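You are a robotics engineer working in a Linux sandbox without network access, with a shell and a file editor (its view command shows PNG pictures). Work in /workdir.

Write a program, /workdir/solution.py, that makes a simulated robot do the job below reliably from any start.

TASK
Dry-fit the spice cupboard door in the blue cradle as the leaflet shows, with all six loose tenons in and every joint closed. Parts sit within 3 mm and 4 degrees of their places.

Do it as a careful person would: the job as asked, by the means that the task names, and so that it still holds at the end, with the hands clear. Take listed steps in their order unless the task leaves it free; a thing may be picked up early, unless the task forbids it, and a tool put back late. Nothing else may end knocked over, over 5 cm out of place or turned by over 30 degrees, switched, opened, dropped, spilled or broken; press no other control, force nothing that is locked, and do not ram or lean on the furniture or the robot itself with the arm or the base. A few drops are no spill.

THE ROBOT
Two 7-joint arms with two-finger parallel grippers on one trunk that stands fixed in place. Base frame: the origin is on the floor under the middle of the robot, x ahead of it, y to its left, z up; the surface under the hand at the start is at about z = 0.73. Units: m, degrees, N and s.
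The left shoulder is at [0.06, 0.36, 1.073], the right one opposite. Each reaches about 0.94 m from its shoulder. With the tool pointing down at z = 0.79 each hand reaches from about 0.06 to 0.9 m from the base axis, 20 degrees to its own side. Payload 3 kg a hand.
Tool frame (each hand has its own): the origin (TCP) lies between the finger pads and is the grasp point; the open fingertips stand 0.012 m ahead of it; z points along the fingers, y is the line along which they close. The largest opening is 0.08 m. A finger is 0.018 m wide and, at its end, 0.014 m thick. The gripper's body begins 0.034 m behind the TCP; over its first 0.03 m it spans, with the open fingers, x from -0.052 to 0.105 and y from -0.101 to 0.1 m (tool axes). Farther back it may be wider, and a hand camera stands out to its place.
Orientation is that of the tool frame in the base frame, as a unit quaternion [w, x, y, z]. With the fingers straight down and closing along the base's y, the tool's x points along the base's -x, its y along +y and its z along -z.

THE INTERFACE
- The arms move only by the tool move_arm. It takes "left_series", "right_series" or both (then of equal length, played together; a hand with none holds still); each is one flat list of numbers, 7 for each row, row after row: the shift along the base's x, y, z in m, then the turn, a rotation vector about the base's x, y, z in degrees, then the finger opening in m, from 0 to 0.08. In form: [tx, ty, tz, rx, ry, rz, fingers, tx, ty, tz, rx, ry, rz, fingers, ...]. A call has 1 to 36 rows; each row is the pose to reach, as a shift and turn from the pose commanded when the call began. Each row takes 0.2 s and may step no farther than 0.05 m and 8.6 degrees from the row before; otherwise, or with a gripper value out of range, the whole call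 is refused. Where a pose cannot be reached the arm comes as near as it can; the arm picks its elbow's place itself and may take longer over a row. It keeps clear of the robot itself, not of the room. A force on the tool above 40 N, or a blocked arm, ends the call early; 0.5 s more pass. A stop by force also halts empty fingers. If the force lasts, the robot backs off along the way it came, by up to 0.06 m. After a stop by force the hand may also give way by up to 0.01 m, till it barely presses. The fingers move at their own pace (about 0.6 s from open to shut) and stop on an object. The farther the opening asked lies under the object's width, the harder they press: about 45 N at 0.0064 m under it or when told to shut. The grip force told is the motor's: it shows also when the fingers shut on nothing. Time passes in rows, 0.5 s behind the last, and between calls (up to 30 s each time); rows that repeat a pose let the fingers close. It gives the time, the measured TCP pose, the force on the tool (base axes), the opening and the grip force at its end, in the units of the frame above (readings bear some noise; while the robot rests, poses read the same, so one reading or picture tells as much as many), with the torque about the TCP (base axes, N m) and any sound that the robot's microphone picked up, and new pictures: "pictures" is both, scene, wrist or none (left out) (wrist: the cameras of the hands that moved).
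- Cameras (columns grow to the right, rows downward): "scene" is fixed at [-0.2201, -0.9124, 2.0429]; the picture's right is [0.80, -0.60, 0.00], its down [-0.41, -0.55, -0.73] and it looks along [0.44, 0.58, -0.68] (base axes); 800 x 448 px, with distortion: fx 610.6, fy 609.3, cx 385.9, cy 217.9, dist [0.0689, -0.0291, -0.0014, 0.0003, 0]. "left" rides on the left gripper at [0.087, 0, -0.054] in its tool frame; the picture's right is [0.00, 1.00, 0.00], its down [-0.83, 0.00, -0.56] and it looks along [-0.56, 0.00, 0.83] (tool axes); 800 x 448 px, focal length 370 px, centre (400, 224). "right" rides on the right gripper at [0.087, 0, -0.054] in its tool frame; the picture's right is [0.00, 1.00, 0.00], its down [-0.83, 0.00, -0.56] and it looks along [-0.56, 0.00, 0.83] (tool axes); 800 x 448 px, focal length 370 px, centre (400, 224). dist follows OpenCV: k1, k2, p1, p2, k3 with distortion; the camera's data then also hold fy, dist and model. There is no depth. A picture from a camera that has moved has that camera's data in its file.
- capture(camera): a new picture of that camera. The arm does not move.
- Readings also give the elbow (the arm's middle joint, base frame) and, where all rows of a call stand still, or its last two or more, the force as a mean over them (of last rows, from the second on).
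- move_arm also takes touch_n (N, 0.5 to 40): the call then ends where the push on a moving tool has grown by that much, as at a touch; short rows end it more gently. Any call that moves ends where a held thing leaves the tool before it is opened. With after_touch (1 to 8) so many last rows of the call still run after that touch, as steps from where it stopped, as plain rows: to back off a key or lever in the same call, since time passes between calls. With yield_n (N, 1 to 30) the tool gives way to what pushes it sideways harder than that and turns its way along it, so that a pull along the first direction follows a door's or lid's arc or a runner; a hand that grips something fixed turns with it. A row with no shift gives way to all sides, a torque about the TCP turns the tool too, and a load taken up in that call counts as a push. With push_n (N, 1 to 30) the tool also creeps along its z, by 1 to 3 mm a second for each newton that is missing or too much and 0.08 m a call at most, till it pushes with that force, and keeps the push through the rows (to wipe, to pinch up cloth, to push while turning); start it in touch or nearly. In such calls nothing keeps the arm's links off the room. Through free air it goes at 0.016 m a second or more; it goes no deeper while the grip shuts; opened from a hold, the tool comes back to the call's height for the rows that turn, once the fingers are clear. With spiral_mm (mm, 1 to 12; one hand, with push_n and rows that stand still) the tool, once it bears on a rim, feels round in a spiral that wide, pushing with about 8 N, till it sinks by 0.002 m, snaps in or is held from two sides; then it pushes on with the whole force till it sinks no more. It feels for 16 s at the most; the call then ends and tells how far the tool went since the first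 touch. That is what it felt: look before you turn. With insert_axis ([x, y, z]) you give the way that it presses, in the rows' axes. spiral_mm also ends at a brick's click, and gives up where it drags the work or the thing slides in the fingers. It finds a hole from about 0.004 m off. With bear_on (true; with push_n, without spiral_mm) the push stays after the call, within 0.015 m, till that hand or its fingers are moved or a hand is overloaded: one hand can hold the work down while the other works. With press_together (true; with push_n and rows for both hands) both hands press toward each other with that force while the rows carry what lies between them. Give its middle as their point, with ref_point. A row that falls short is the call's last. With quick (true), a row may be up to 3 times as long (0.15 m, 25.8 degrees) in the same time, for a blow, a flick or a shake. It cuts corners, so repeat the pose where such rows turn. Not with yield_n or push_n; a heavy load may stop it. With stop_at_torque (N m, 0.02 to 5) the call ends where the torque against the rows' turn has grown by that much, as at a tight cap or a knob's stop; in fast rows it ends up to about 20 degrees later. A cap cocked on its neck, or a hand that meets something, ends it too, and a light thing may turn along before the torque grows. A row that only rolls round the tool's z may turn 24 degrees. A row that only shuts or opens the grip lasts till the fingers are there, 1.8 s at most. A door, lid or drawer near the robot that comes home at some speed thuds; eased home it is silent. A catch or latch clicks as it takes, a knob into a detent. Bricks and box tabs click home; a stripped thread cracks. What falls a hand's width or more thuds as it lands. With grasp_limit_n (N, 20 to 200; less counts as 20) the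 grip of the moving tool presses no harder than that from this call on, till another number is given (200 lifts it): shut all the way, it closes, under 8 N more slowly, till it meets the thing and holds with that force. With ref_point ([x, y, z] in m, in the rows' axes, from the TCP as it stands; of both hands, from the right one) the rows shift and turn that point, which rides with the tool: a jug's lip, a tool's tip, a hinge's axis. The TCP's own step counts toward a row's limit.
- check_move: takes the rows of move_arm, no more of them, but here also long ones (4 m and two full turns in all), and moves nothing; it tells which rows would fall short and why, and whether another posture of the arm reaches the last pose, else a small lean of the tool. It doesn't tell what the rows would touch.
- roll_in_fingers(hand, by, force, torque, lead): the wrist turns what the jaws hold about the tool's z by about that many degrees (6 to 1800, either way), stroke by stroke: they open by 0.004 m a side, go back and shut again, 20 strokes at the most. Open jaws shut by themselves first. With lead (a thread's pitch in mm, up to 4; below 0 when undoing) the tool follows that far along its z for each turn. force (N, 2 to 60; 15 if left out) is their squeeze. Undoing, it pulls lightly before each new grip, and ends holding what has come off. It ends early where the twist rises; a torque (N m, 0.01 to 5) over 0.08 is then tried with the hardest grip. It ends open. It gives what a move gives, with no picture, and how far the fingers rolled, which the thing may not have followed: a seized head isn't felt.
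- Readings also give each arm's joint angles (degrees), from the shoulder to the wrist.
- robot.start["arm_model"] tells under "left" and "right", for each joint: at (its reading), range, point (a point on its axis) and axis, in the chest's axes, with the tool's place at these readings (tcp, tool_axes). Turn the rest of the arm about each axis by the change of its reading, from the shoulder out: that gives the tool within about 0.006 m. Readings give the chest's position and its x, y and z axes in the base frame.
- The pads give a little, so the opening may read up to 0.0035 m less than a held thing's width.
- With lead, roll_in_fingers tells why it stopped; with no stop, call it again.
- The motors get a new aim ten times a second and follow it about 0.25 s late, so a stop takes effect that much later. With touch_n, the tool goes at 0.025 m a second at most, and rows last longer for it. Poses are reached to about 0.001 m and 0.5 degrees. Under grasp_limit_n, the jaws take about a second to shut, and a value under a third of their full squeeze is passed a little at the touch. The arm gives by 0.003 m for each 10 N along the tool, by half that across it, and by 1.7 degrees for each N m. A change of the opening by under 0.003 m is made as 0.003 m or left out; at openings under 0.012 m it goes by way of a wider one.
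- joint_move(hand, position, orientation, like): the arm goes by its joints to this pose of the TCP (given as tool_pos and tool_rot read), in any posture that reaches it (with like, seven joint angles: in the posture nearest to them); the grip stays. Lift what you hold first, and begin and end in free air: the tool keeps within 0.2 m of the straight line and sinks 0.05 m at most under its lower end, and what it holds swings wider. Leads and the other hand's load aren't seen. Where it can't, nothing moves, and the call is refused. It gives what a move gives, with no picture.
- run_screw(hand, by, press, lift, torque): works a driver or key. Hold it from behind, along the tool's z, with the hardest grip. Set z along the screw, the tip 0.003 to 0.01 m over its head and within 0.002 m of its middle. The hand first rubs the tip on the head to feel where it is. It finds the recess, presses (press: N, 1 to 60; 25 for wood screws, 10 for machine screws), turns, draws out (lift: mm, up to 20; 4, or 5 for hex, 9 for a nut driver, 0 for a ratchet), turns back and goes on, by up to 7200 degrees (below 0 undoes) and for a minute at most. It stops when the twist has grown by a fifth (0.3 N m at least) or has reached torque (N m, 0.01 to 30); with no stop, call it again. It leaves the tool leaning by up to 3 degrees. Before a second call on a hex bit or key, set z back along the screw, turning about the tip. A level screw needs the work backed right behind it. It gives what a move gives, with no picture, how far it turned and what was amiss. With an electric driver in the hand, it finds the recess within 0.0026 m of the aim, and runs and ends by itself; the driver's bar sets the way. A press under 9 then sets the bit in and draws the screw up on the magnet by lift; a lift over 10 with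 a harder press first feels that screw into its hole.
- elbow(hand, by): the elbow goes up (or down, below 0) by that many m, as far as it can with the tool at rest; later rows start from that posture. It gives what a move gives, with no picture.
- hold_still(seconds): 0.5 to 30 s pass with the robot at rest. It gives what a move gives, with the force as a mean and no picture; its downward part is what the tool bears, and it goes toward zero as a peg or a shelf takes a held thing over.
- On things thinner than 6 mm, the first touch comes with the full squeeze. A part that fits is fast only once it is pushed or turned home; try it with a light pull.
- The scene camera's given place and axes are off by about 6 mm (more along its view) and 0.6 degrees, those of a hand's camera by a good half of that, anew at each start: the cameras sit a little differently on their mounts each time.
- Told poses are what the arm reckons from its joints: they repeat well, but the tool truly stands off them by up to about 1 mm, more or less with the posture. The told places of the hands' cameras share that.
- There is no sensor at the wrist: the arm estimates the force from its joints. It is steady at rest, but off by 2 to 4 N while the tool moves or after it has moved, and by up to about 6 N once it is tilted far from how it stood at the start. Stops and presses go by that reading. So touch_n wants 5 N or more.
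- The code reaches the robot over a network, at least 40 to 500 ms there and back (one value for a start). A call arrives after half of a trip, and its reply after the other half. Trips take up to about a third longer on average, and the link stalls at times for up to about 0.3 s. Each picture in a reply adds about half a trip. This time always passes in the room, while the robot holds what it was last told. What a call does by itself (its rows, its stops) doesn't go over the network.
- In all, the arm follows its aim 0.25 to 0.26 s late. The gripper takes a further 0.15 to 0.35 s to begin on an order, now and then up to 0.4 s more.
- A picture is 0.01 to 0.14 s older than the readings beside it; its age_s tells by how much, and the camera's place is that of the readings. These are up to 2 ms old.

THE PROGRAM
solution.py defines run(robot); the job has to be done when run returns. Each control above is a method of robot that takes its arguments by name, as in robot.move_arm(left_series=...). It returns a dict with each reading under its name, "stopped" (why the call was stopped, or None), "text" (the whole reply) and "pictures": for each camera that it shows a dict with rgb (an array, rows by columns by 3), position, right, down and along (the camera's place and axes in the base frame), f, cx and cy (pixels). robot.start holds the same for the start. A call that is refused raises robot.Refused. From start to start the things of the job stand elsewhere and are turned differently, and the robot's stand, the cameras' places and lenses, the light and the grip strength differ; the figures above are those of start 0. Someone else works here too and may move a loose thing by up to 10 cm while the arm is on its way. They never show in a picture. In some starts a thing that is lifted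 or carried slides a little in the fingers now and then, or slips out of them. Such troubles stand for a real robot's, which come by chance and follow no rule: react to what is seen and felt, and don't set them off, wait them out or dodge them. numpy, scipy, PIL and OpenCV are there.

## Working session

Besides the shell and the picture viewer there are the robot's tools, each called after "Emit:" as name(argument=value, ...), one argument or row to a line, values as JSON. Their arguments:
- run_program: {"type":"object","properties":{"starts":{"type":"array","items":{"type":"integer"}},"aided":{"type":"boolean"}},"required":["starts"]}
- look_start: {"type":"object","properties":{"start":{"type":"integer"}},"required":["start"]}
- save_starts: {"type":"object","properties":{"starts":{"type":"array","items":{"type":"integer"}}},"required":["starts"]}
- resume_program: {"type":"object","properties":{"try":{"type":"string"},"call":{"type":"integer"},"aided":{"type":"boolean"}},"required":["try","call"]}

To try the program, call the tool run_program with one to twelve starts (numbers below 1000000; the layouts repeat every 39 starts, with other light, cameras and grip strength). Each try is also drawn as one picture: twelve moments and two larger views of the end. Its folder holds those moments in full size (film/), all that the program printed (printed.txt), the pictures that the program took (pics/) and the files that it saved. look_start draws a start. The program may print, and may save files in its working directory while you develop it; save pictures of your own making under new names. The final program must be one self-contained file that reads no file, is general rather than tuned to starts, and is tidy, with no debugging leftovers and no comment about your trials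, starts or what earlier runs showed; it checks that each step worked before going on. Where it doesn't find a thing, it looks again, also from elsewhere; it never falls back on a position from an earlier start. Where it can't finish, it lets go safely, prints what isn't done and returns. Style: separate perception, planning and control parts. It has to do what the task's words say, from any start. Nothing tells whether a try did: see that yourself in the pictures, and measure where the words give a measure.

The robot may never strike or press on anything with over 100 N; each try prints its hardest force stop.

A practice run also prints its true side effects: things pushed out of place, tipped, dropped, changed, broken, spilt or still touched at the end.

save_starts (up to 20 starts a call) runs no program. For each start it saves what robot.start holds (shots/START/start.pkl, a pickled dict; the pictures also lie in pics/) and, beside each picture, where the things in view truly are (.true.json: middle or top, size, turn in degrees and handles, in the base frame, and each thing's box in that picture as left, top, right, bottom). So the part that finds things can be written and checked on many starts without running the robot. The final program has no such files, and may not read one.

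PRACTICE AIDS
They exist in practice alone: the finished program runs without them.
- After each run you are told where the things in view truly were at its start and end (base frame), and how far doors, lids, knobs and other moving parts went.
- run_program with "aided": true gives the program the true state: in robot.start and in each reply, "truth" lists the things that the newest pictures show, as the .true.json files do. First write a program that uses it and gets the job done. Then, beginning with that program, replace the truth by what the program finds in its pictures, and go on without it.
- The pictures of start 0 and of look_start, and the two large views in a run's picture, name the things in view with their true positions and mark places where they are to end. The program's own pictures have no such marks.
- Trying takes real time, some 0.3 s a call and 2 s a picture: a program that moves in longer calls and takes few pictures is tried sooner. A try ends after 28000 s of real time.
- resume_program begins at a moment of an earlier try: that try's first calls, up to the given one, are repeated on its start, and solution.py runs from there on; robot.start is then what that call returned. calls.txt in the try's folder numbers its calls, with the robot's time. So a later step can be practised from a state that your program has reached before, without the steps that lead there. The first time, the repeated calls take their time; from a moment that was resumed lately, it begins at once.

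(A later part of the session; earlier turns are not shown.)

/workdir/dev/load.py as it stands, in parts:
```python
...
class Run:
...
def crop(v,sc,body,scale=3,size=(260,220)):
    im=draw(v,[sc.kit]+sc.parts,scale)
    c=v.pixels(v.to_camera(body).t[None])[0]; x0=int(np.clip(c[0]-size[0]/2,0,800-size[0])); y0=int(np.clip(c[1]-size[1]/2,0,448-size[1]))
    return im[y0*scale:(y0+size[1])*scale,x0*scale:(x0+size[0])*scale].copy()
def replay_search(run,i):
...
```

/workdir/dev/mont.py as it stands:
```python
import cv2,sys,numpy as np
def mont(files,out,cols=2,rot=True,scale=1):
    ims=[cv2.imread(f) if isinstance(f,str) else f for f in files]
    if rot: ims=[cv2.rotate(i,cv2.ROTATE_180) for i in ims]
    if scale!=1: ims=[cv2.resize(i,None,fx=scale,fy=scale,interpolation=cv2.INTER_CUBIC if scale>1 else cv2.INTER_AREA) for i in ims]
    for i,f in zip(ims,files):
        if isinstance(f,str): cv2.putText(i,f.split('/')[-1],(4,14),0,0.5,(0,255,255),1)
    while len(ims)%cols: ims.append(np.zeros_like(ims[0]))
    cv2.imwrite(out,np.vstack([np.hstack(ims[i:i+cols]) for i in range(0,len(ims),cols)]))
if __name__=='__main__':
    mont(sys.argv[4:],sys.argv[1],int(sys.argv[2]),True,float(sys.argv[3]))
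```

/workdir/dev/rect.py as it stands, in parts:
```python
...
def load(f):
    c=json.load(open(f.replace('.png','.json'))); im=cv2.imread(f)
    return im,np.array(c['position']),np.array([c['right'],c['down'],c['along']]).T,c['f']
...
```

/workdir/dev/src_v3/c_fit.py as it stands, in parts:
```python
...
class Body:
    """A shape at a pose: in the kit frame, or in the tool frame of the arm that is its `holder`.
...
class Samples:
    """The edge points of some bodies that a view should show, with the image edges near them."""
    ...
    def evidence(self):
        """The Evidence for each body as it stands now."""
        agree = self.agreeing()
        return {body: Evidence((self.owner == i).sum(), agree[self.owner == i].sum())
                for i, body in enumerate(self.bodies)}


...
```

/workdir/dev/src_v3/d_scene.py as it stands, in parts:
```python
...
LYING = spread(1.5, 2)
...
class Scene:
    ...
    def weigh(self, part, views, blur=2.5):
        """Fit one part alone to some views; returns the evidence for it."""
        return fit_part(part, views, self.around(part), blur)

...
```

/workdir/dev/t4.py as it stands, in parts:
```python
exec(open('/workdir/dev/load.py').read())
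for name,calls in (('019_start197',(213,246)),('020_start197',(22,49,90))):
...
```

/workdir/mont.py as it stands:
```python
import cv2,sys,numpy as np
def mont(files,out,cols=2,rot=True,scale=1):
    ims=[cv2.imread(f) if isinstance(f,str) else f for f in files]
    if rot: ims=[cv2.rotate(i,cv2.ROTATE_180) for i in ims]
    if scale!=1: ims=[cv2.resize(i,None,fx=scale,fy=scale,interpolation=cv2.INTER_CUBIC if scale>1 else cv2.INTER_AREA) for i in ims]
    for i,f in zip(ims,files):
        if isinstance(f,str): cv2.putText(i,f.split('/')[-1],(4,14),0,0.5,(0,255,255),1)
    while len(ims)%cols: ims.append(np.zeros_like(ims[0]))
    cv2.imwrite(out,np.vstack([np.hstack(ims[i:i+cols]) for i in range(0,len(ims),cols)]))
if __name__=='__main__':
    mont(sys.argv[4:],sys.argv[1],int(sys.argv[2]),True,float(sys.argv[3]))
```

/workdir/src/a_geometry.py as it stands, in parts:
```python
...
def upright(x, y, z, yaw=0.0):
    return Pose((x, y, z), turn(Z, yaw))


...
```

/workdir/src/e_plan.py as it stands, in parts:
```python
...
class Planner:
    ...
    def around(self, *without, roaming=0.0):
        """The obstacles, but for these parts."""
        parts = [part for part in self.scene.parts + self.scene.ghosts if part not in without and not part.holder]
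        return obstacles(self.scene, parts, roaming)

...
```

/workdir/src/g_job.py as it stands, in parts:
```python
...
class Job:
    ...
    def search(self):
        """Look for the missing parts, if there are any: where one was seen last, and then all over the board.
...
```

```bash
cd /workdir && cat src/g_job.py
```

```text
SURVEY = [((-0.24, 0.08, 0.38), 0, 0), ((-0.05, 0.20, 0.32), 0, -10), ((-0.08, 0.10, 0.30), 75, 0),
          ((-0.18, 0.22, 0.32), -10, 25), ((-0.06, 0.36, 0.32), -90, 0), ((-0.10, 0.12, 0.30), -150, 0)]
"""Tool places, yaws and pitches from which the left hand looks over the kit; the right one mirrors them."""
LOOKOUTS = [(0.38, 0.08, 1.17), (0.55, 0.0, 1.17), (0.45, 0.3, 1.17)]
"""Tool places, in the base frame, from which the left hand looks for the kit."""
DISTRICTS = np.array(list(itertools.product((-0.15, 0.06), (0.3, 0, -0.3), [0.02])))
"""Spots around which the board is searched."""
CRADLE_PLAY = spread((1.2, 0.9, 0.2), (3, 0.1, 0.4))
HOME, NEARLY_HOME = 1.5 * MM, 2.8 * MM
"""How far above its place a part may feel and still count as home: at once, and after all pressing."""
PATIENCE = 14
"""How many moves may go by without a seat being filled."""


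class Job:
    """Builds the door, checking each move by sight and feel; `part` is the one that is being worked on."""

    def __init__(self, robot):
        self.arms = {hand: Arm(robot, hand) for hand in HANDS}
        self.scene = Scene()
        self.planner = Planner(self.scene, {hand: arm.reach for hand, arm in self.arms.items()},
                               {hand: arm.calibration for hand, arm in self.arms.items()})
        self.steps = leaflet_steps()
        self.seats = [seat for step in self.steps for seat in step]
        self.transfer = self.part = None
        self.dead_ends = 0

    @property
    def loose(self):
        return [part for part in self.scene.parts if all(seat.part is not part for seat in self.seats)]

    @property
    def open_seats(self):
        """The empty seats of the first step that isn't done."""
        return first([seat for seat in step if not seat.part] for step in self.steps)

    def take_arm(self, hand):
        """One arm works at a time; the other waits aside."""
        self.arms[OTHER[hand]].park()
        return self.arms[hand]

    def travel(self, arm, goal, load=None):
        arm.frame = arm.calibration.kit
        way = self.planner.way(arm.hand, arm.tool, goal, max(arm.opening, arm.gap), load)
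        arm.move(*way, stride=0.035 if load else 0.048)

    # ---- looking ----

    def locate_kit(self):
        arm, views = self.take_arm("left"), []
        for place in LOOKOUTS:
            arm.move(arm.tool.shifted(Z * max(0.33 - arm.tool.t[2], 0)), arm.frame.inv @ tool_pose(place), stride=0.048)
            views.append(arm.look())
            kit = find_kit(views)
            if kit is not None:
                return kit
        raise Impasse("the kit with the blue cradle isn't in sight")

    def tour(self, hand, poses):
        """Pictures from those of the poses that a hand reaches."""
        views = []
        for pose, strain in zip(poses, self.planner.strain(hand, poses)):
            if strain < np.inf:
                arm = self.take_arm(hand)
                arm.opening = FULLY_OPEN
                with suppress(OutOfReach):
                    self.travel(arm, pose)
                views.append(arm.look())
        return views

    def survey(self):
        """Find the kit, calibrate both hand cameras on it and find the parts that stand loose."""
        kit, views = self.locate_kit(), []
        for hand, side in HANDS.items():
            calibration = self.arms[hand].calibration
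            calibration.start_from(kit)
            own = self.tour(hand, [tool_pose((x, side * y, z), side * yaw, pitch) for (x, y, z), yaw, pitch in SURVEY])
            if not self.scene.calibrate(own).confirms:
                raise Impasse(f"the {hand} camera's pictures don't match the kit")
            kit = calibration.kit
            views += own
        self.scene.leaflet.pose = find_leaflet(views) or self.scene.leaflet.pose
        for part in [part for part in self.scene.parts if "stile" in part.kind]:
            if self.scene.weigh(part, views).share < 0.75:
                self.scene.lose(part)
        self.scene.search(views)
        self.search()

    def search(self):
        """Look for the missing parts, if there are any: where one was seen last, and then all over the board.

        A stile is looked at once more from around its middle, so that both its ends show.
        """
        near = self.scene.last_seen
        for spot in [near, *sorted(DISTRICTS, key=lambda district: np.linalg.norm(district - near))]:
            views = self.look_around(spot) if self.scene.missing else []
            for part in self.find_near(spot, views) if len(views) > 2 else []:
                if "stile" in part.kind and np.linalg.norm(part.pose.t - spot) > 0.07:
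                    more = self.look_around(part.pose.t)
                    self.scene.lose(part)
                    self.find_near(part.pose.t, views + more)
        self.scene.ghosts = []

    def look_around(self, spot):
        """Views of a spot from all sides."""
        tours, views = {hand: self.planner.viewpoints(hand, spot) for hand in HANDS}, []
        for hand in sorted(HANDS, key=lambda hand: 2.5 * self.arms[hand].parked - len(tours[hand])):
            if len(views) < 4:
                views += self.tour(hand, tours[hand])
        for view in views:
            self.scene.locate(view)
        return views

    def find_near(self, spot, views):
        """Find and return the missing parts near a spot, and those that have been knocked there."""
        region = np.clip(spot + np.array([(-0.22, -0.22, -1), (0.22, 0.22, 1)]), *EVERYWHERE)
        seats = [(seat.kind, seat.pose.shifted(Z * rise)) for seat in self.seats if not seat.part for rise in (0, 0.008, 0.016)]
        found = self.scene.search(views, region, seats)
        knocked = [part for part in self.loose if self.scene.has_gone(part, views)]
        for part in knocked:
            self.scene.lose(part)
        found += self.scene.search(views, region, seats) if knocked else []
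        return [part for part in found if part in self.scene.parts]

    def find_again(self, part):
        if part in self.loose:
            self.scene.lose(part)
        self.search()

    def observe(self, arm):
        """Look, and bring the scene and the arm's own frame up to date."""
        view = arm.look()
        evidence = self.scene.observe(view)
        arm.frame = view.frame
        bottom = self.seats[0]
        if bottom.part:
            bottom.part.pose = bottom.pose.nudged(np.clip(bottom.pose.step_to(bottom.part.pose), -CRADLE_PLAY, CRADLE_PLAY))
        return view, evidence

    # ---- taking ----

    def sight(self, arm, part):
        """Make sure that a part about to be taken is where, and what, it is thought to be."""
        part.unsettle()
        view, evidence = self.observe(arm)
        evidence = evidence[part] if evidence[part].share > 0.85 else self.scene.catch(part, view)
        if evidence.points >= 12 and not evidence.confirms:
            raise Mishap(f"the {part.kind} isn't where it was")
        self.check_grooves(part, view)

    def check_grooves(self, part, view):
        """A rail that turns out to be another, or the other way round, puts all the loose ones in doubt."""
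        if part.kind in RAILS and self.scene.is_mistaken(part, view):
            for rail in [rail for rail in self.loose if rail.kind in RAILS and rail is not part]:
                self.scene.lose(rail)
            raise Mishap("a rail's grooves aren't as they seemed from afar")

    def close_on(self, arm, grasp):
        if not arm.hold(grasp.width) or arm.gap > grasp.span + 0.0015:
            raise Mishap(f"the fingers didn't close on the {grasp.kind}")

    def pick(self, arm, transfer):
        part, grasp = transfer.part, transfer.grasp
        arm.opening = transfer.opening
        self.travel(arm, grasp.above(part.pose, 0.045))
        self.sight(arm, part)
        arm.move(grasp.above(part.pose, 0.035), grasp.above(part.pose, 0))
        if part.play is STANDING:
            self.sight(arm, part)
            arm.move(grasp.above(part.pose, 0))
        self.close_on(arm, grasp)
        out = part.pose.R[:, 2] if part.pose.lean < 15 else Z
        part.put(grasp.held(arm.tool.inv @ part.pose), grasp.play * (2 if part.play is LYING else 1), arm)
        arm.move(arm.tool.shifted(out * 0.035), stride=0.012)

    def hand_over(self, giver, transfer):
        """Pass the held part to the other hand, which takes it by its top; returns that arm."""
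        part, taker, grasp = transfer.part, self.arms[transfer.onward.hand], transfer.onward.grasp

        def before(distance):
            return part.place @ grasp.pose @ Pose(-Z * distance)

        self.travel(giver, transfer.seat.pose @ transfer.grasp.pose, part)
        part.put(self.scene.caught_slide(part, giver.look()), LYING, giver)
        taker.opening = transfer.onward.opening
        self.travel(taker, before(0.12))
        for distance in (0.06, 0.03):
            taker.move(before(distance))
            view = taker.look()
            taker.frame = view.frame
            if not self.scene.catch(part, view).confirms:
                raise Mishap(f"the {taker.hand} hand doesn't make out the {part.kind}")
        taker.move(before(0.025), before(0), stride=0.01)
        self.close_on(taker, grasp)
        part.put(grasp.held(taker.tool.inv @ part.place), grasp.play * 2, taker)
        self.transfer = transfer.onward
        giver.grip(transfer.grasp.release)
        giver.move(giver.tool @ Pose(-Z * 0.1))
        return self.take_arm(taker.hand)

    def slide(self, arm, slide):
        """Push or drag a part along with the shut fingertips, till it sticks at the farthest."""
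        part, arm.opening = slide.part, 0
        self.travel(arm, (part.pose @ slide.start).shifted(Z * 0.045))
        self.sight(arm, part)
        start = part.pose @ slide.start
        arm.move(start.shifted(Z * 0.02))
        arm.push(start, 0)
        arm.play(arm.rows([start.shifted(slide.shift)], 0.005), touch_n=15)
        part.put(part.pose.shifted(slide.shift), LYING)
        arm.move(start.shifted(slide.shift + Z * 0.045))

    # ---- placing ----

    def check_hold(self, arm, part, seat):
        """See how a part lies in the hand over its seat; the other hand looks too at those that hide it."""
        view, _ = self.observe(arm)
        if seat.guides:
            self.check_grooves(part, view)
        if seat.guides and part.kind in ("panel", "top stile"):
            watcher = self.arms[OTHER[arm.hand]]
            if watcher.parked:
                with suppress(OutOfReach):
                    self.travel(watcher, self.planner.watching(watcher.hand, seat.pose.t * (1, 1, 0) + Z * 0.22, arm.tool))
            self.observe(watcher)

    def lower(self, arm, seat, home):
        """Feel whether the held part goes into its guides, and if so push it in; tells whether it went.

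        A top stile that sticks halfway is rocked along its length, which draws the tenons into line.
        """
        clear, under = seat.depth + 0.004, seat.depth - seat.probe
        if seat.depth and arm.push(home, clear, clear, under) > seat.depth - 0.0025:
            return False
        if seat.depth > 0.05:
            arm.play(arm.rows([home.shifted(Z * 0.014)], 0.015))
        if seat.kind == "tenon" and seat.guides:
            height = arm.push(home, 0.002)
            arm.push(home, height - MM)
        else:
            height = arm.bear_down(home, min(seat.force, 15), enough=MM)
        if seat is self.seats[-1] and under < height < seat.depth - 0.004:
            for sway in (3, -3, 2, -2, 1):
                height = arm.push(home.shifted(Y * sway * MM), height - 0.005, contact=height)
            height = arm.bear_down(home, 20, enough=MM)
        return height < under or not seat.depth

    def insert(self, arm, transfer):
        """Bring the held part to its seat and into its guides; returns the tool's pose with the part home."""
        part, seat = transfer.part, transfer.seat

        def home(lift=0.0):
            return (seat.aim() @ transfer.flip @ part.pose.inv).shifted(Z * lift)

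        self.travel(arm, home(seat.depth + HOVER), part)
        self.check_hold(arm, part, seat)
        arm.move(home(seat.depth + 0.015), home(seat.depth + 0.005), stride=0.012)
        for attempt, offset in enumerate(search_pattern(10)):
            self.check_hold(arm, part, seat)
            pose = home().shifted(offset)
            if self.lower(arm, seat, pose):
                return pose
            arm.push(pose, seat.depth + 0.007)
            part.play = transfer.grasp.play * min(2 + attempt / 2, 3)
            for guide in seat.guiding_parts():
                guide.unsettle(0.5)
        raise Mishap(f"the {part.kind} doesn't go into its place")

    def place(self, arm, transfer):
        part, seat = transfer.part, transfer.seat
        home = self.insert(arm, transfer)
        arm.grip(transfer.grasp.release)
        part.put(seat.aim(), SEATED[part.kind] if seat.depth else STANDING if seat.pose.lean < 1 else LYING)
        if seat in self.seats:
            self.drive_home(arm, seat, part, home)
        arm.opening = max(0.04, arm.opening) if seat.depth else arm.opening
        arm.move(home.shifted(Z * 0.055))
        for guide in seat.guiding_parts():
            guide.unsettle(0.5)
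        self.confirm(arm, seat, part)

    def drive_home(self, arm, seat, part, tool):
        """Press a part that is in its guides home, harder and at other spots if it stays proud."""
        top = seat.aim().shifted(Z * SIZES[seat.kind][2] / 2)
        middle = top.inv(tool.t)[0]
        for along, force in ((0, seat.force), (1, seat.force + 4), (-1, seat.force + 4)):
            proud = self.press(arm, seat, top((middle + along * 0.006, 0, 0)), tool.R, force)
            if proud < HOME:
                break
        seat.jammed = proud > NEARLY_HOME
        if seat.jammed:
            raise Mishap(f"the {seat.name} doesn't go home")

    def press(self, arm, seat, spot, attitude, force):
        """Press on a spot with the shut fingers; returns how far it stays above its proper height."""
        touch = touching(spot, attitude)
        arm.move(touch.shifted(Z * 0.018))
        if arm.opening:
            arm.grip(0)
        proud = arm.bear_down(touch, force)
        arm.move(touch.shifted(Z * 0.018))
        if proud < -0.003:
            raise Mishap(f"the {seat.name} isn't in its place")
        return proud

    def confirm(self, arm, seat, part):
        """Look at a part that has been put down, and count it as seated if it is so."""
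        view, evidence = self.observe(arm)
        if evidence[part].denies:
            raise Mishap(f"the {part.kind} isn't where it was put")
        self.check_grooves(part, view)
        if seat in self.seats:
            seat.part = part

    def hover_to_press(self, spot):
        """Bring a hand over a spot in the open; returns its arm and the tool's pose for pressing."""
        hand, attitude = self.planner.pressing(spot)
        arm, touch = self.take_arm(hand), touching(spot, attitude)
        arm.opening = 0.04
        self.travel(arm, touch.shifted(Z * 0.045))
        self.observe(arm)
        return arm, touch

    def press_in(self, seat, part):
        """Press home a part that is found in its guides."""
        self.part = part
        arm, touch = self.hover_to_press(seat.aim().t + Z * SIZES[seat.kind] / 2)
        self.drive_home(arm, seat, part, touch)
        part.put(seat.aim(), SEATED[part.kind])
        arm.opening = 0.04
        arm.move(touch.shifted(Z * 0.055))
        self.confirm(arm, seat, part)

    def close_joints(self):
        """Press the top stile down over each rail, again where need be; returns how far the worst joint stays open."""
        top, gaps = self.seats[-1], dict.fromkeys(sorted(JOINTS, key=abs, reverse=True), np.inf)
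        for joint in list(gaps) * 3:
            if gaps[joint] > HOME:
                spot = top.part.pose.t * (1, 0, 0) + (0, joint * MM, top.pose.t[2] + SIZES[top.kind][2] / 2)
                try:
                    arm, touch = self.hover_to_press(spot)
                    gaps[joint] = self.press(arm, top, spot, touch.R, 30)
                except Mishap as mishap:
                    self.note(mishap)
                    self.free_hands()
        return max(gaps.values())

    # ---- the job ----

    def advance(self):
        """Do one move toward the next step of the leaflet."""
        seats, self.part = self.open_seats, None
        move = self.planner.next_move(seats, self.loose)
        self.dead_ends = 0 if move else self.dead_ends + 1
        if move is None:
            self.part = first(part for seat in seats for part in self.loose if part.kind == seat.kind)
            raise (Mishap if self.dead_ends < 3 else Impasse)(f"no way is seen to get the {seats[0].name} into place")
        arm, self.part = self.take_arm(move.hand), move.part
        if arm.is_twisted:
            arm.park()
        if isinstance(move, Slide):
            self.slide(arm, move)
            self.planner.setbacks += 1
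        else:
            self.transfer = move
            self.pick(arm, move)
            if move.onward:
                arm = self.hand_over(arm, move)
            self.place(arm, self.transfer)
        if move.part.play is LYING:
            self.find_again(move.part)

    def note(self, mishap):
        print(f"Trying anew: {mishap}.")
        self.planner.setbacks += 1

    def free_hands(self):
        """After a mishap: get the hands clear, and set down what one of them still holds."""
        part = self.part
        if part and part.holder and not part.holder.hold(self.transfer.grasp.width):
            self.scene.lose(part)
        holder = part and part.holder
        for arm in self.arms.values():
            if arm is not holder and not arm.parked:
                arm.back_off()
        if holder:
            aside = self.planner.setting_down(self.transfer, self.loose)
            if aside is None:
                raise Impasse(f"there is no place to set the {part.kind} down")
            self.transfer = aside
            self.place(self.take_arm(holder.hand), aside)

    def recover(self):
        """After a mishap: free the hands, find the part again, and press it home if it stands in a seat.

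        One that has jammed there is taken out again instead, but for a tenon, which only needs more force.
        """
        self.free_hands()
        self.find_again(self.part)
        for seat, part in itertools.product(self.open_seats or [], self.loose):
            if seat.takes(part) and not seat.part and (not seat.jammed or part.kind == "tenon"):
                self.press_in(seat, part)

    def assemble(self):
        upset, moves = False, 0
        while self.open_seats:
            if moves == PATIENCE:
                raise Impasse(f"the {self.open_seats[0].name} keeps going wrong")
            seats, moves = self.open_seats, moves + 1
            try:
                self.recover() if upset else self.advance()
                upset = False
            except Mishap as mishap:
                self.note(mishap)
                upset = True
            if self.open_seats != seats:
                moves = self.planner.setbacks = 0

    def inspect(self):
        """Close the joints and look the door over; returns what is amiss."""
        faults = [] if self.close_joints() < NEARLY_HOME else ["a joint stays open"]
        seen = {seat: Evidence() for seat in self.seats}
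        for view in self.tour("left", [tool_pose((-0.09, y, 0.27), 0, -20) for y in (0.1, -0.05)]):
            evidence = self.scene.observe(view)
            seen = {seat: seen[seat] + evidence[seat.part] for seat in self.seats}
        return faults + [f"the {seat.name} isn't seen in its place" for seat in self.seats
                         if seat.kind != "tenon" and (seen[seat].denies or not seat.takes(seat.part))]

    def let_go(self):
        """Set down what is held, in a proper place or else where it is, and take the hands away."""
        if self.part and self.part.holder:
            with suppress(Impasse, Mishap):
                self.free_hands()
        for arm in self.arms.values():
            with suppress(Mishap):
                if self.part and self.part.holder is arm:
                    arm.put_down()
                arm.park()


def run(robot):
    job = Job(robot)
    try:
        job.survey()
        job.assemble()
        faults = job.inspect()
    except (Impasse, Mishap, robot.Refused) as reason:
        faults = [str(reason)] + [f"the {seat.name} isn't fitted" for seat in job.seats if not seat.part]
    job.let_go()
    print("Not done: " + "; ".join(faults) + "." if faults else "The door is dry-fitted in the cradle.")
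```

```bash
cd /workdir && cat dev/load.py dev/ed.py dev/reg.sh; ls; ls runs 2>/dev/null | tail -15
```

```text
import types,sys,pickle,json,time,glob
sys.path.insert(0,'/workdir/dev')
for _f in sorted(glob.glob('/workdir/src/*.py')): exec(compile(open(_f).read(),_f,'exec'))
np.set_printoptions(precision=2,suppress=True,linewidth=170)
KIND={'grooved stile':'stile','end rail':'end rail','twin groove rail':'twin rail','loose tenon':'tenon','painted door panel':'panel'}
def start_of(s): return pickle.load(open(f'/workdir/shots/{s}/start.pkl','rb'))
def truth_of(s):
    seen={}
    for c in ('scene','left','right'):
        for t in json.load(open(f'/workdir/shots/{s}/pics/000_{c}.true.json'))['things']: seen[(t['name'],tuple(t.get('centre',t.get('top',[]))))]=t
    T=list(seen.values()); top=[t for t in T if t['name']=='grooved stile' and t['tilt']>170][0]
    return np.array([top['centre'][0]+0.12,top['centre'][1],0.739]),T
def told_of(r,h):
    q=r[h+'_tool_rot']; return Pose(r[h+'_tool_pos'],Rotation.from_quat([*q[1:],q[0]]).as_matrix())
def draw(view,bodies,scale=1):
    s=Samples(view,bodies); s.search(3); m,t=s.match(0.8)
    im=cv2.resize(np.clip(view.image[...,::-1],0,255).astype('u1'),None,fx=scale,fy=scale,interpolation=cv2.INTER_CUBIC)
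    for p,mm,tt in zip(s.pixels,m,t):
        cv2.circle(im,tuple(int(round(((v+0.5)*scale-0.5)*16)) for v in p),12 if scale==1 else 18,(0,255,0) if tt>0.5 and abs(mm)<1 else (0,0,255),-1,cv2.LINE_AA,4)
    return im
from mont import mont
class Run:
    def __init__(s,name):
        s.dir=glob.glob(f'/workdir/runs/{name}*')[0]; s.log=pickle.load(open(s.dir+'/log.pkl','rb')); s.looks={l['call']:l for l in s.log['looks']}
        st=s.log['start']; s.cal={h:Calibration(told_of(st,h).inv@camera_pose(st['pictures'][h])) for h in HANDS}
        s.origin=s.log.get('origin')
        F=sorted([f for f in glob.glob(s.dir+'/pics/*.png') if '/000_' not in f],key=lambda f:int(f.split('/')[-1].split('_')[0])); s.files=dict(zip(s.picture_calls(),F))
        for l in s.log['looks']: s.cal[l['hand']].mount=Pose(*l['mount']); s.cal[l['hand']].kit=Pose(*l['kit'])
    def reply(s,n): return s.log['calls'][n-1][2]
    def picture_calls(s): return [i+1 for i,c in enumerate(s.log['calls']) if c[2]['pictures']]
    def view(s,n):
        r=s.reply(n); (h,p),=r['pictures'].items(); p=dict(p,rgb=cv2.imread(s.files[n])[...,::-1])
        v=View(p,h,told_of(r,h),r[h+'_finger_gap'],s.cal[h]); v.call=n; return v
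    def state(s,n,when='before'):
        l=s.looks[n]; v=s.view(n); sc=Scene(); sc.parts=[]; focus=[]
        s.cal[v.hand].mount=Pose(*l['mount']); s.cal[v.hand].kit=Pose(*l['kit'])
        for k,p,play,holder,f,*more in l[when]:
            b=Body(k,Pose(*p),play); sc.parts.append(b)
            if holder: b.holder=types.SimpleNamespace(hand=holder,tool=v.tool) if isinstance(holder,str) else types.SimpleNamespace(hand=holder[0],tool=Pose(*holder[1]))
            if holder and not isinstance(holder,str): b.as_put=Pose(*holder[2])
            if more: b.doubt=more[0]
            if f: focus.append(b)
        if when=='after': v.arm_error=Pose(*l['arm_error'])
        return v,sc,focus
def crop(v,sc,body,scale=3,size=(260,220)):
    im=draw(v,[sc.kit]+sc.parts,scale)
    c=v.pixels(v.to_camera(body).t[None])[0]; x0=int(np.clip(c[0]-size[0]/2,0,800-size[0])); y0=int(np.clip(c[1]-size[1]/2,0,448-size[1]))
    return im[y0*scale:(y0+size[1])*scale,x0*scale:(x0+size[0])*scale].copy()
def replay_search(run,i):
    s=run.log['searches'][i]; sc=Scene(); sc.parts=[Body(k,Pose(*p),play) for k,p,play in s['parts']]; sc.missing=list(s['missing']); sc.leaflet.pose=Pose(*s['leaflet'])
    def views(s):
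        out=[run.view(n) for n in s['calls']]
        for v,e in zip(out,s['errors']): v.arm_error=Pose(*e)
        return out
    if i:
        s0=run.log['searches'][1 if run.log['searches'][1]['calls']==run.log['searches'][0]['calls'] and i>1 else 0]; sc0=Scene(); sc0.leaflet.pose=sc.leaflet.pose
        sc0.parts=[Body(k,Pose(*p),play) for k,p,play in run.log['plans'][0]['parts'] and [x[:3] for x in run.log['plans'][0]['parts']]]; sc.first_maps=sc0.edge_maps(views(s0))
    return sc,views(s),(s['args'] or [EVERYWHERE])[0]
def replay_plan(run,i):
    p=run.log['plans'][i]; sc=Scene(); sc.missing=[]; sc.leaflet.pose=Pose(*p['leaflet']); sc.parts=[]; loose=[]
    for k,pose,play,l in p['parts']:
        play=next((x for x in (STANDING,LYING) if np.array_equal(x,play)),play); sc.parts.append(Body(k,Pose(*pose),play))
        if l: loose.append(sc.parts[-1])
    cal={h:Calibration(Pose()) for h in HANDS}
    for h in HANDS: cal[h].kit=Pose(*p['kits'][h])
    steps=leaflet_steps(); allseats=[s for st in steps for s in st]
    for s in allseats: s.part=next((b for b in sc.parts if b not in loose and s.takes(b)),None)
    return sc,Planner(sc,{h:Reach(run.log['start'],h) for h in HANDS},cal),[s for s in allseats if s.name in p['seats']],loose
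import sys
def rep(f,a,b,n=1):
    p='/workdir/src/'+f if '/' not in f else f; s=open(p).read()
    assert s.count(a)>=1,('missing',f,a[:70]); assert n==0 or s.count(a)==n,('count',s.count(a),f,a[:70])
    open(p,'w').write(s.replace(a,b))
export OMP_NUM_THREADS=1 OPENBLAS_NUM_THREADS=1; cd /workdir
python3 dev/regress.py $1 018_start157 018_start160 018_start161 018_start163 018_start173 017_start123 &
python3 dev/regress.py $1 018_start179 018_start185 018_start187 018_start190 018_start194 017_start124; wait
all.txt
build.sh
dev
mont.py
pics
runs
shots
solution.py
src
start0
v
019_start208
020_start197
021_start197
022_start209
022_start210
022_start211
022_start212
022_start213
022_start214
022_start215
022_start216
022_start217
022_start218
022_start219
022_start220
```

```bash
cd /workdir && for s in 212 214 218 220; do echo "== $s"; grep -n "search\|MISHAP\|test drop\|===" runs/022_start$s/log.txt | cut -c1-210 | awk '/test drop/{c=9} c&&c--' | head -24; done
```

```text
== 212
103:130 NOTE test drop end rail at [  0.  174.5 223. ]
119:146 MISHAP the left rail isn't in its place
122:162 search 7 views 14s [('end rail', [20.0, 243.0, 39.0], 121, 68, ' err[0.5 0.2 0.6] yaw-0 tilt112')] missing []
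123:162 === end rail at [ 19.5 243.2  38.6] -> the other hand [-150.  -158.7  170. ] by left tool [31.3  2.4 14.5] grasp [ 0.  -5.6 -0. ] open 70/48/48 cost 2.5  clock 314.3 real 549
154:204 === twin rail at [-86.  362.5  62.9] -> middle rail [  0.    0.  119.5] by left tool [-10.2  -0.1   0.1] grasp [ 0.   0.  48.5] open 42/20/20 cost 0.0  clock 413.1 real 699
160:212 NOTE test drop twin rail at [-57.5 240.3 223.5]
179:228 MISHAP the middle rail isn't in its place
182:242 search 6 views 6s [('twin rail', [-58.0, 242.0, 94.0], -37, 0, ' err[-0.   0.6  0.2] yaw-0 tilt0')] missing []
183:242 === twin rail at [-58.  241.6  94.2] -> middle rail [  0.    0.  119.5] by left tool [-37.1 -10.1   0.1] grasp [ 0.   0.  49.9] open 42/20/20 cost 1.0  clock 479.9 real 775
209:266 === end rail at [-205.1  267.1   63. ] -> left rail [  0.  141.  119.5] by left tool [70.5 -0.1  0. ] grasp [ 0.   0.  48.5] open 42/20/20 cost 0.1  clock 524.8 real 846
215:275 NOTE test drop end rail at [-97.9 201.1 178.3]
233:291 MISHAP the left rail isn't in its place
236:307 search 7 views 6s [('end rail', [-183.0, 221.0, 24.0], -53, 90, ' err[-0.8  0.4 -0.2] yaw-46 tilt90')] missing []
237:307 === end rail at [-182.8  221.4   23.8] -> the other hand [-150.  -158.7  170. ] by left tool [-13.2   0.1   0.1] grasp [10.  -0.  15.6] open 42/20/20 cost 13.3  clock 600.9 real 933
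256:338 === end rail at [-220.3  209.9   62.7] -> left rail [  0.  141.  119.5] by left tool [90.1 -0.   0. ] grasp [ 0.   0.  48.5] open 42/20/20 cost 1.9  clock 681.2 real 1053
280:365 === panel at [ -12.9 -290.9   73. ] -> left panel [  0.   70.5 118. ] by left tool [-90.2 -10.    1.9] grasp [ 0.   0.  56.4] open 47/25/6 cost 3.9  clock 727.3 real 1130
284:371 NOTE test drop panel at [ -16.9 -289.2  199.3]
304:391 MISHAP the left panel isn't in its place
308:409 search 7 views 7s [] missing ['panel']
309:424 search 7 views 6s [] missing ['panel']
310:437 search 6 views 6s [('panel', [-2.0, -67.0, 125.0], 89, 2, '')] missing []
311:438 === panel at [ -2.2 -66.8 124.7] -> left panel [  0.   70.5 118. ] by left tool [-90.7  -0.2   2. ] grasp [ 0.  0. 55.] open 28/6/6 cost 0.9  clock 899.0 real 1312
316:442 MISHAP the fingers didn't close on the panel
319:456 search 6 views 6s [] missing ['panel']
== 214
106:136 NOTE test drop end rail at [-126.   193.8  159.9]
123:152 MISHAP the right rail isn't in its place
126:167 search 6 views 7s [] missing ['end rail']
127:180 search 6 views 7s [('end rail', [-126.0, 195.0, 63.0], -176, 0, ' err[-0.8  0.6  0.7] yaw+1 tilt0')] missing []
128:180 === end rail at [-125.8  194.6   62.7] -> right rail [   0.  -141.   119.5] by right tool [-176.3    0.    -0. ] grasp [ 0.   0.  48.5] open 42/20/20 cost 0.5  clock 379.1 real 614
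151:206 === twin rail at [-79.3 361.5  62.7] -> middle rail [  0.    0.  119.5] by left tool [-49.9   0.    0.1] grasp [ 0.   0.  48.5] open 42/20/20 cost 0.0  clock 431.0 real 686
157:214 NOTE test drop twin rail at [-72.5 328.2 223.2]
176:230 MISHAP the middle rail isn't in its place
179:247 search 7 views 7s [] missing ['twin rail']
180:260 search 6 views 6s [] missing ['twin rail']
181:275 search 7 views 8s [] missing ['twin rail']
182:290 search 7 views 7s [('twin rail', [-53.0, 418.0, 11.0], 2, 90, ' err[0.6 0.2 0.7] yaw-0 tilt90')] missing []
183:290 === twin rail at [-53.4 418.2  10.7] -> the other hand [-150.    -8.5  170. ] by left tool [-88.3   0.2  -0.2] grasp [ 0.  -3.2 -0. ] open 70/48/48 cost 0.5  clock 621.0 real 892
216:332 === end rail at [-198.7  212.6   62.8] -> left rail [  0.  141.  119.5] by left tool [-116.8    0.     0. ] grasp [ 0.   0.  48.5] open 42/20/20 cost 0.0  clock 711.4 real 1041
222:340 NOTE test drop end rail at [-199.2  211.8  151.7]
238:356 MISHAP the left rail isn't in its place
241:370 search 6 views 9s [('end rail', [-199.0, 212.0, 63.0], -118, 0, ' err[-1.2  0.4  0.6] yaw+0 tilt0')] missing []
242:371 === end rail at [-199.2  212.4   62.6] -> left rail [  0.  141.  119.5] by left tool [-117.9    0.1    0. ] grasp [ 0.   0.  48.5] open 42/20/20 cost 1.2  clock 787.5 real 1124
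264:396 === panel at [ -12.2 -290.9   73. ] -> left panel [  0.   70.5 118. ] by right tool [89.6 -0.  -0.7] grasp [ 0.  0. 55.] open 28/6/6 cost 0.0  clock 830.9 real 1194
270:402 NOTE test drop panel at [ -15.2 -289.1  229.8]
291:422 MISHAP the left panel isn't in its place
295:441 search 7 views 7s [] missing ['panel']
296:454 search 6 views 7s [] missing ['panel']
297:469 search 7 views 8s [('panel', [1.0, -70.0, 126.0], 90, 1, '')] missing []
== 218
104:131 NOTE test drop twin rail at [ 74.5 266.9 213.2]
115:137 MISHAP a rail's grooves aren't as they seemed from afar
119:152 search 6 views 6s [] missing ['end rail', 'end rail', 'twin rail']
120:165 search 6 views 14s [] missing ['end rail', 'end rail', 'twin rail']
121:178 search 6 views 12s [('end rail', [-225.0, 271.0, 63.0], -14, 0, ' err[ 0.2 -0.2  0.8] yaw+0 tilt0')] missing ['end rail', 'twin rail']
122:194 search 7 views 10s [] missing ['end rail', 'twin rail']
124:213 search 7 views 8s [('twin rail', [75.0, 268.0, 63.0], 116, 0, ' err[ 0.4 -0.4  1.1] yaw+0 tilt0'), ('end rail', [-34.0, 351.0, 63.0], -154, 0, ' err[-0.2  0.3  1.2] yaw-0 tilt0')] missing []
126:216 === twin rail at [ 75.4 267.6  63.1] -> middle rail [  0.    0.  119.5] by left tool [-63.7 -10.    0.1] grasp [ 0.   0.  49.9] open 42/20/20 cost 1.2  clock 474.1 real 788
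156:244 === end rail at [-34.2 351.3  63.2] -> left rail [  0.  141.  119.5] by left tool [-154.3    0.1   -0. ] grasp [ 0.   0.  48.5] open 42/20/20 cost 0.5  clock 515.6 real 858
162:252 NOTE test drop end rail at [-17.  245.7 178.4]
178:268 MISHAP the left rail isn't in its place
181:284 search 7 views 6s [('end rail', [-17.0, 246.0, 95.0], -122, 0, ' err[-0.3  0.4  0.9] yaw-0 tilt0')] missing []
182:284 === end rail at [-17.3 246.4  94.9] -> left rail [  0.  141.  119.5] by left tool [-122.3   -9.8    0.1] grasp [ 0.   0.  49.9] open 42/20/20 cost 1.2  clock 583.2 real 931
206:310 === end rail at [-225.8  270.9   62.6] -> right rail [   0.  -141.   119.5] by left tool [166. -10.   0.] grasp [ 0.   0.  49.9] open 42/20/20 cost 2.6  clock 630.4 real 1007
212:318 NOTE test drop end rail at [-105.6   51.3  178. ]
218:322 MISHAP a rail's grooves aren't as they seemed from afar
222:335 search 5 views 5s [('end rail', [-38.0, 43.0, 48.0], 97, 53, ' err[0.1 0.4 0.2] yaw-0 tilt53')] missing []
223:336 === end rail at [-37.9  43.4  48.2] -> the other hand [-150.  -111.6  330. ] by right tool [-169.    37.     7.1] grasp [0.  3.2 0. ] open 70/48/48 cost 2.4  clock 689.3 real 1078
232:359 MISHAP the left hand doesn't get to its place
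245:383 search 7 views 10s [('end rail', [-200.0, -60.0, 63.0], 1, 0, ' err[-0.3 -0.6  0.6] yaw-0 tilt0')] missing []
247:385 === end rail at [-200.3  -59.6   62.6] -> right rail [   0.  -141.   119.5] by right tool [ 0.7 10.   0. ] grasp [ 0.   0.  49.9] open 42/20/20 cost 1.9  clock 807.6 real 1242
271:412 === panel at [ -12.9 -289.9   73. ] -> the other opening [  0.  -70.5 118. ] by right tool [ 90.6 -20.   -2.8] grasp [ 0.   0.  57.4] open 28/6/6 cost 3.0  clock 854.0 real 1321
276:418 NOTE test drop panel at [  -7.6 -165.1  291. ]
294:435 === panel at [ -0.2 -70.8 118. ] -> left panel [  0.   70.5 118. ] by left tool [-90.2   0.    0. ] grasp [ 0.  0. 55.] open 28/6/6 cost 0.0  clock 897.8 real 1372
== 220
123:154 NOTE test drop end rail at [ 75.  189.5 178.3]
141:170 MISHAP the left rail isn't in its place
144:184 search 6 views 8s [('end rail', [76.0, 189.0, 63.0], -144, 0, ' err[ 0.8 -0.6  0.7] yaw-0 tilt0')] missing []
145:184 === end rail at [ 75.8 189.4  62.7] -> left rail [  0.  141.  119.5] by left tool [-144.4   10.    -0. ] grasp [ 0.   0.  49.9] open 42/20/20 cost 1.4  clock 373.2 real 646
171:213 === twin rail at [-40.6 360.7  62.7] -> middle rail [  0.    0.  119.5] by left tool [-89.9 -10.   -0.1] grasp [ 0.   0.  49.9] open 42/20/20 cost 0.4  clock 426.8 real 717
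177:221 NOTE test drop twin rail at [-40.6 359.5 159.3]
196:237 MISHAP the middle rail isn't in its place
199:251 search 6 views 6s [] missing ['twin rail']
200:261 search 4 views 7s [] missing ['twin rail']
201:275 search 7 views 10s [] missing ['twin rail']
202:291 search 7 views 9s [('twin rail', [-3.0, -3.0, 122.0], 87, 12, '')] missing []
203:293 === twin rail at [ -3.1  -3.2 121.5] -> middle rail [  0.    0.  119.5] by left tool [-93.9   1.2   3.5] grasp [ 0.   0.  49.9] open 42/20/20 cost 1.0  clock 618.9 real 929
208:295 MISHAP the twin rail isn't where it was
211:309 search 6 views 6s [] missing ['twin rail']
254:408 NOTE test drop end rail at [-102.4   65.2  284. ]
269:420 MISHAP the left hand doesn't get to its place
272:436 search 6 views 6s [('end rail', [-37.0, 55.0, 48.0], 85, 52, ' err[0.4 0.7 0.2] yaw+0 tilt52')] missing []
274:438 === end rail at [-36.6  54.7  48.2] -> the other hand [-150.    -9.7  170. ] by left tool [ -6.3 -18.5   4.3] grasp [  0.   15.  -31.2] open 70/48/48 cost 6.3  clock 966.5 real 1350
303:478 === panel at [ -13.3 -290.1   73. ] -> left panel [  0.   70.5 118. ] by right tool [ 91.2 -20.1  -2.6] grasp [-25.   -0.   57.4] open 28/6/6 cost 5.0  clock 1045.3 real 1485
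308:484 NOTE test drop panel at [ -15.6 -288.5  168.3]
329:504 MISHAP the left panel isn't in its place
333:521 search 6 views 5s [] missing ['panel']
334:531 search 4 views 3s [] missing ['panel']
335:545 search 7 views 8s [('panel', [1.0, -69.0, 126.0], 90, 2, '')] missing []
```

```bash
cd /workdir && export OMP_NUM_THREADS=1 OPENBLAS_NUM_THREADS=1 && cat > /tmp/ph.py <<'E'
exec(open('/workdir/dev/load.py').read())
r=Run('022_start214')
i=[k for k,s in enumerate(r.log['searches']) if s['calls'][-1]>455 and s['calls'][-1]<=469][0]
sc,views,region=replay_search(r,i)
b=Body('panel',upright(0.001,-0.070,0.126,90),LYING); print(sc.weigh(b,views,4).share, b.pose.t)
ims=[]
for v in views:
    s=Samples(v,[b],sc.around(b))
    if s.search(3): print(s.evidence()[b].points,s.evidence()[b].agreeing)
    sc.parts.append(b); ims.append(crop(v,sc,b,2,(300,260))); sc.parts.remove(b)
cv2.imwrite('v/ph.png',np.vstack([np.hstack(ims[:3]),np.hstack(ims[3:6])]))
E
python3 /tmp/ph.py
```

```text
0.926605504587156 [ 0.   -0.07  0.13]
22 22
26 26
48 48
51 46
14 6
53 53
```

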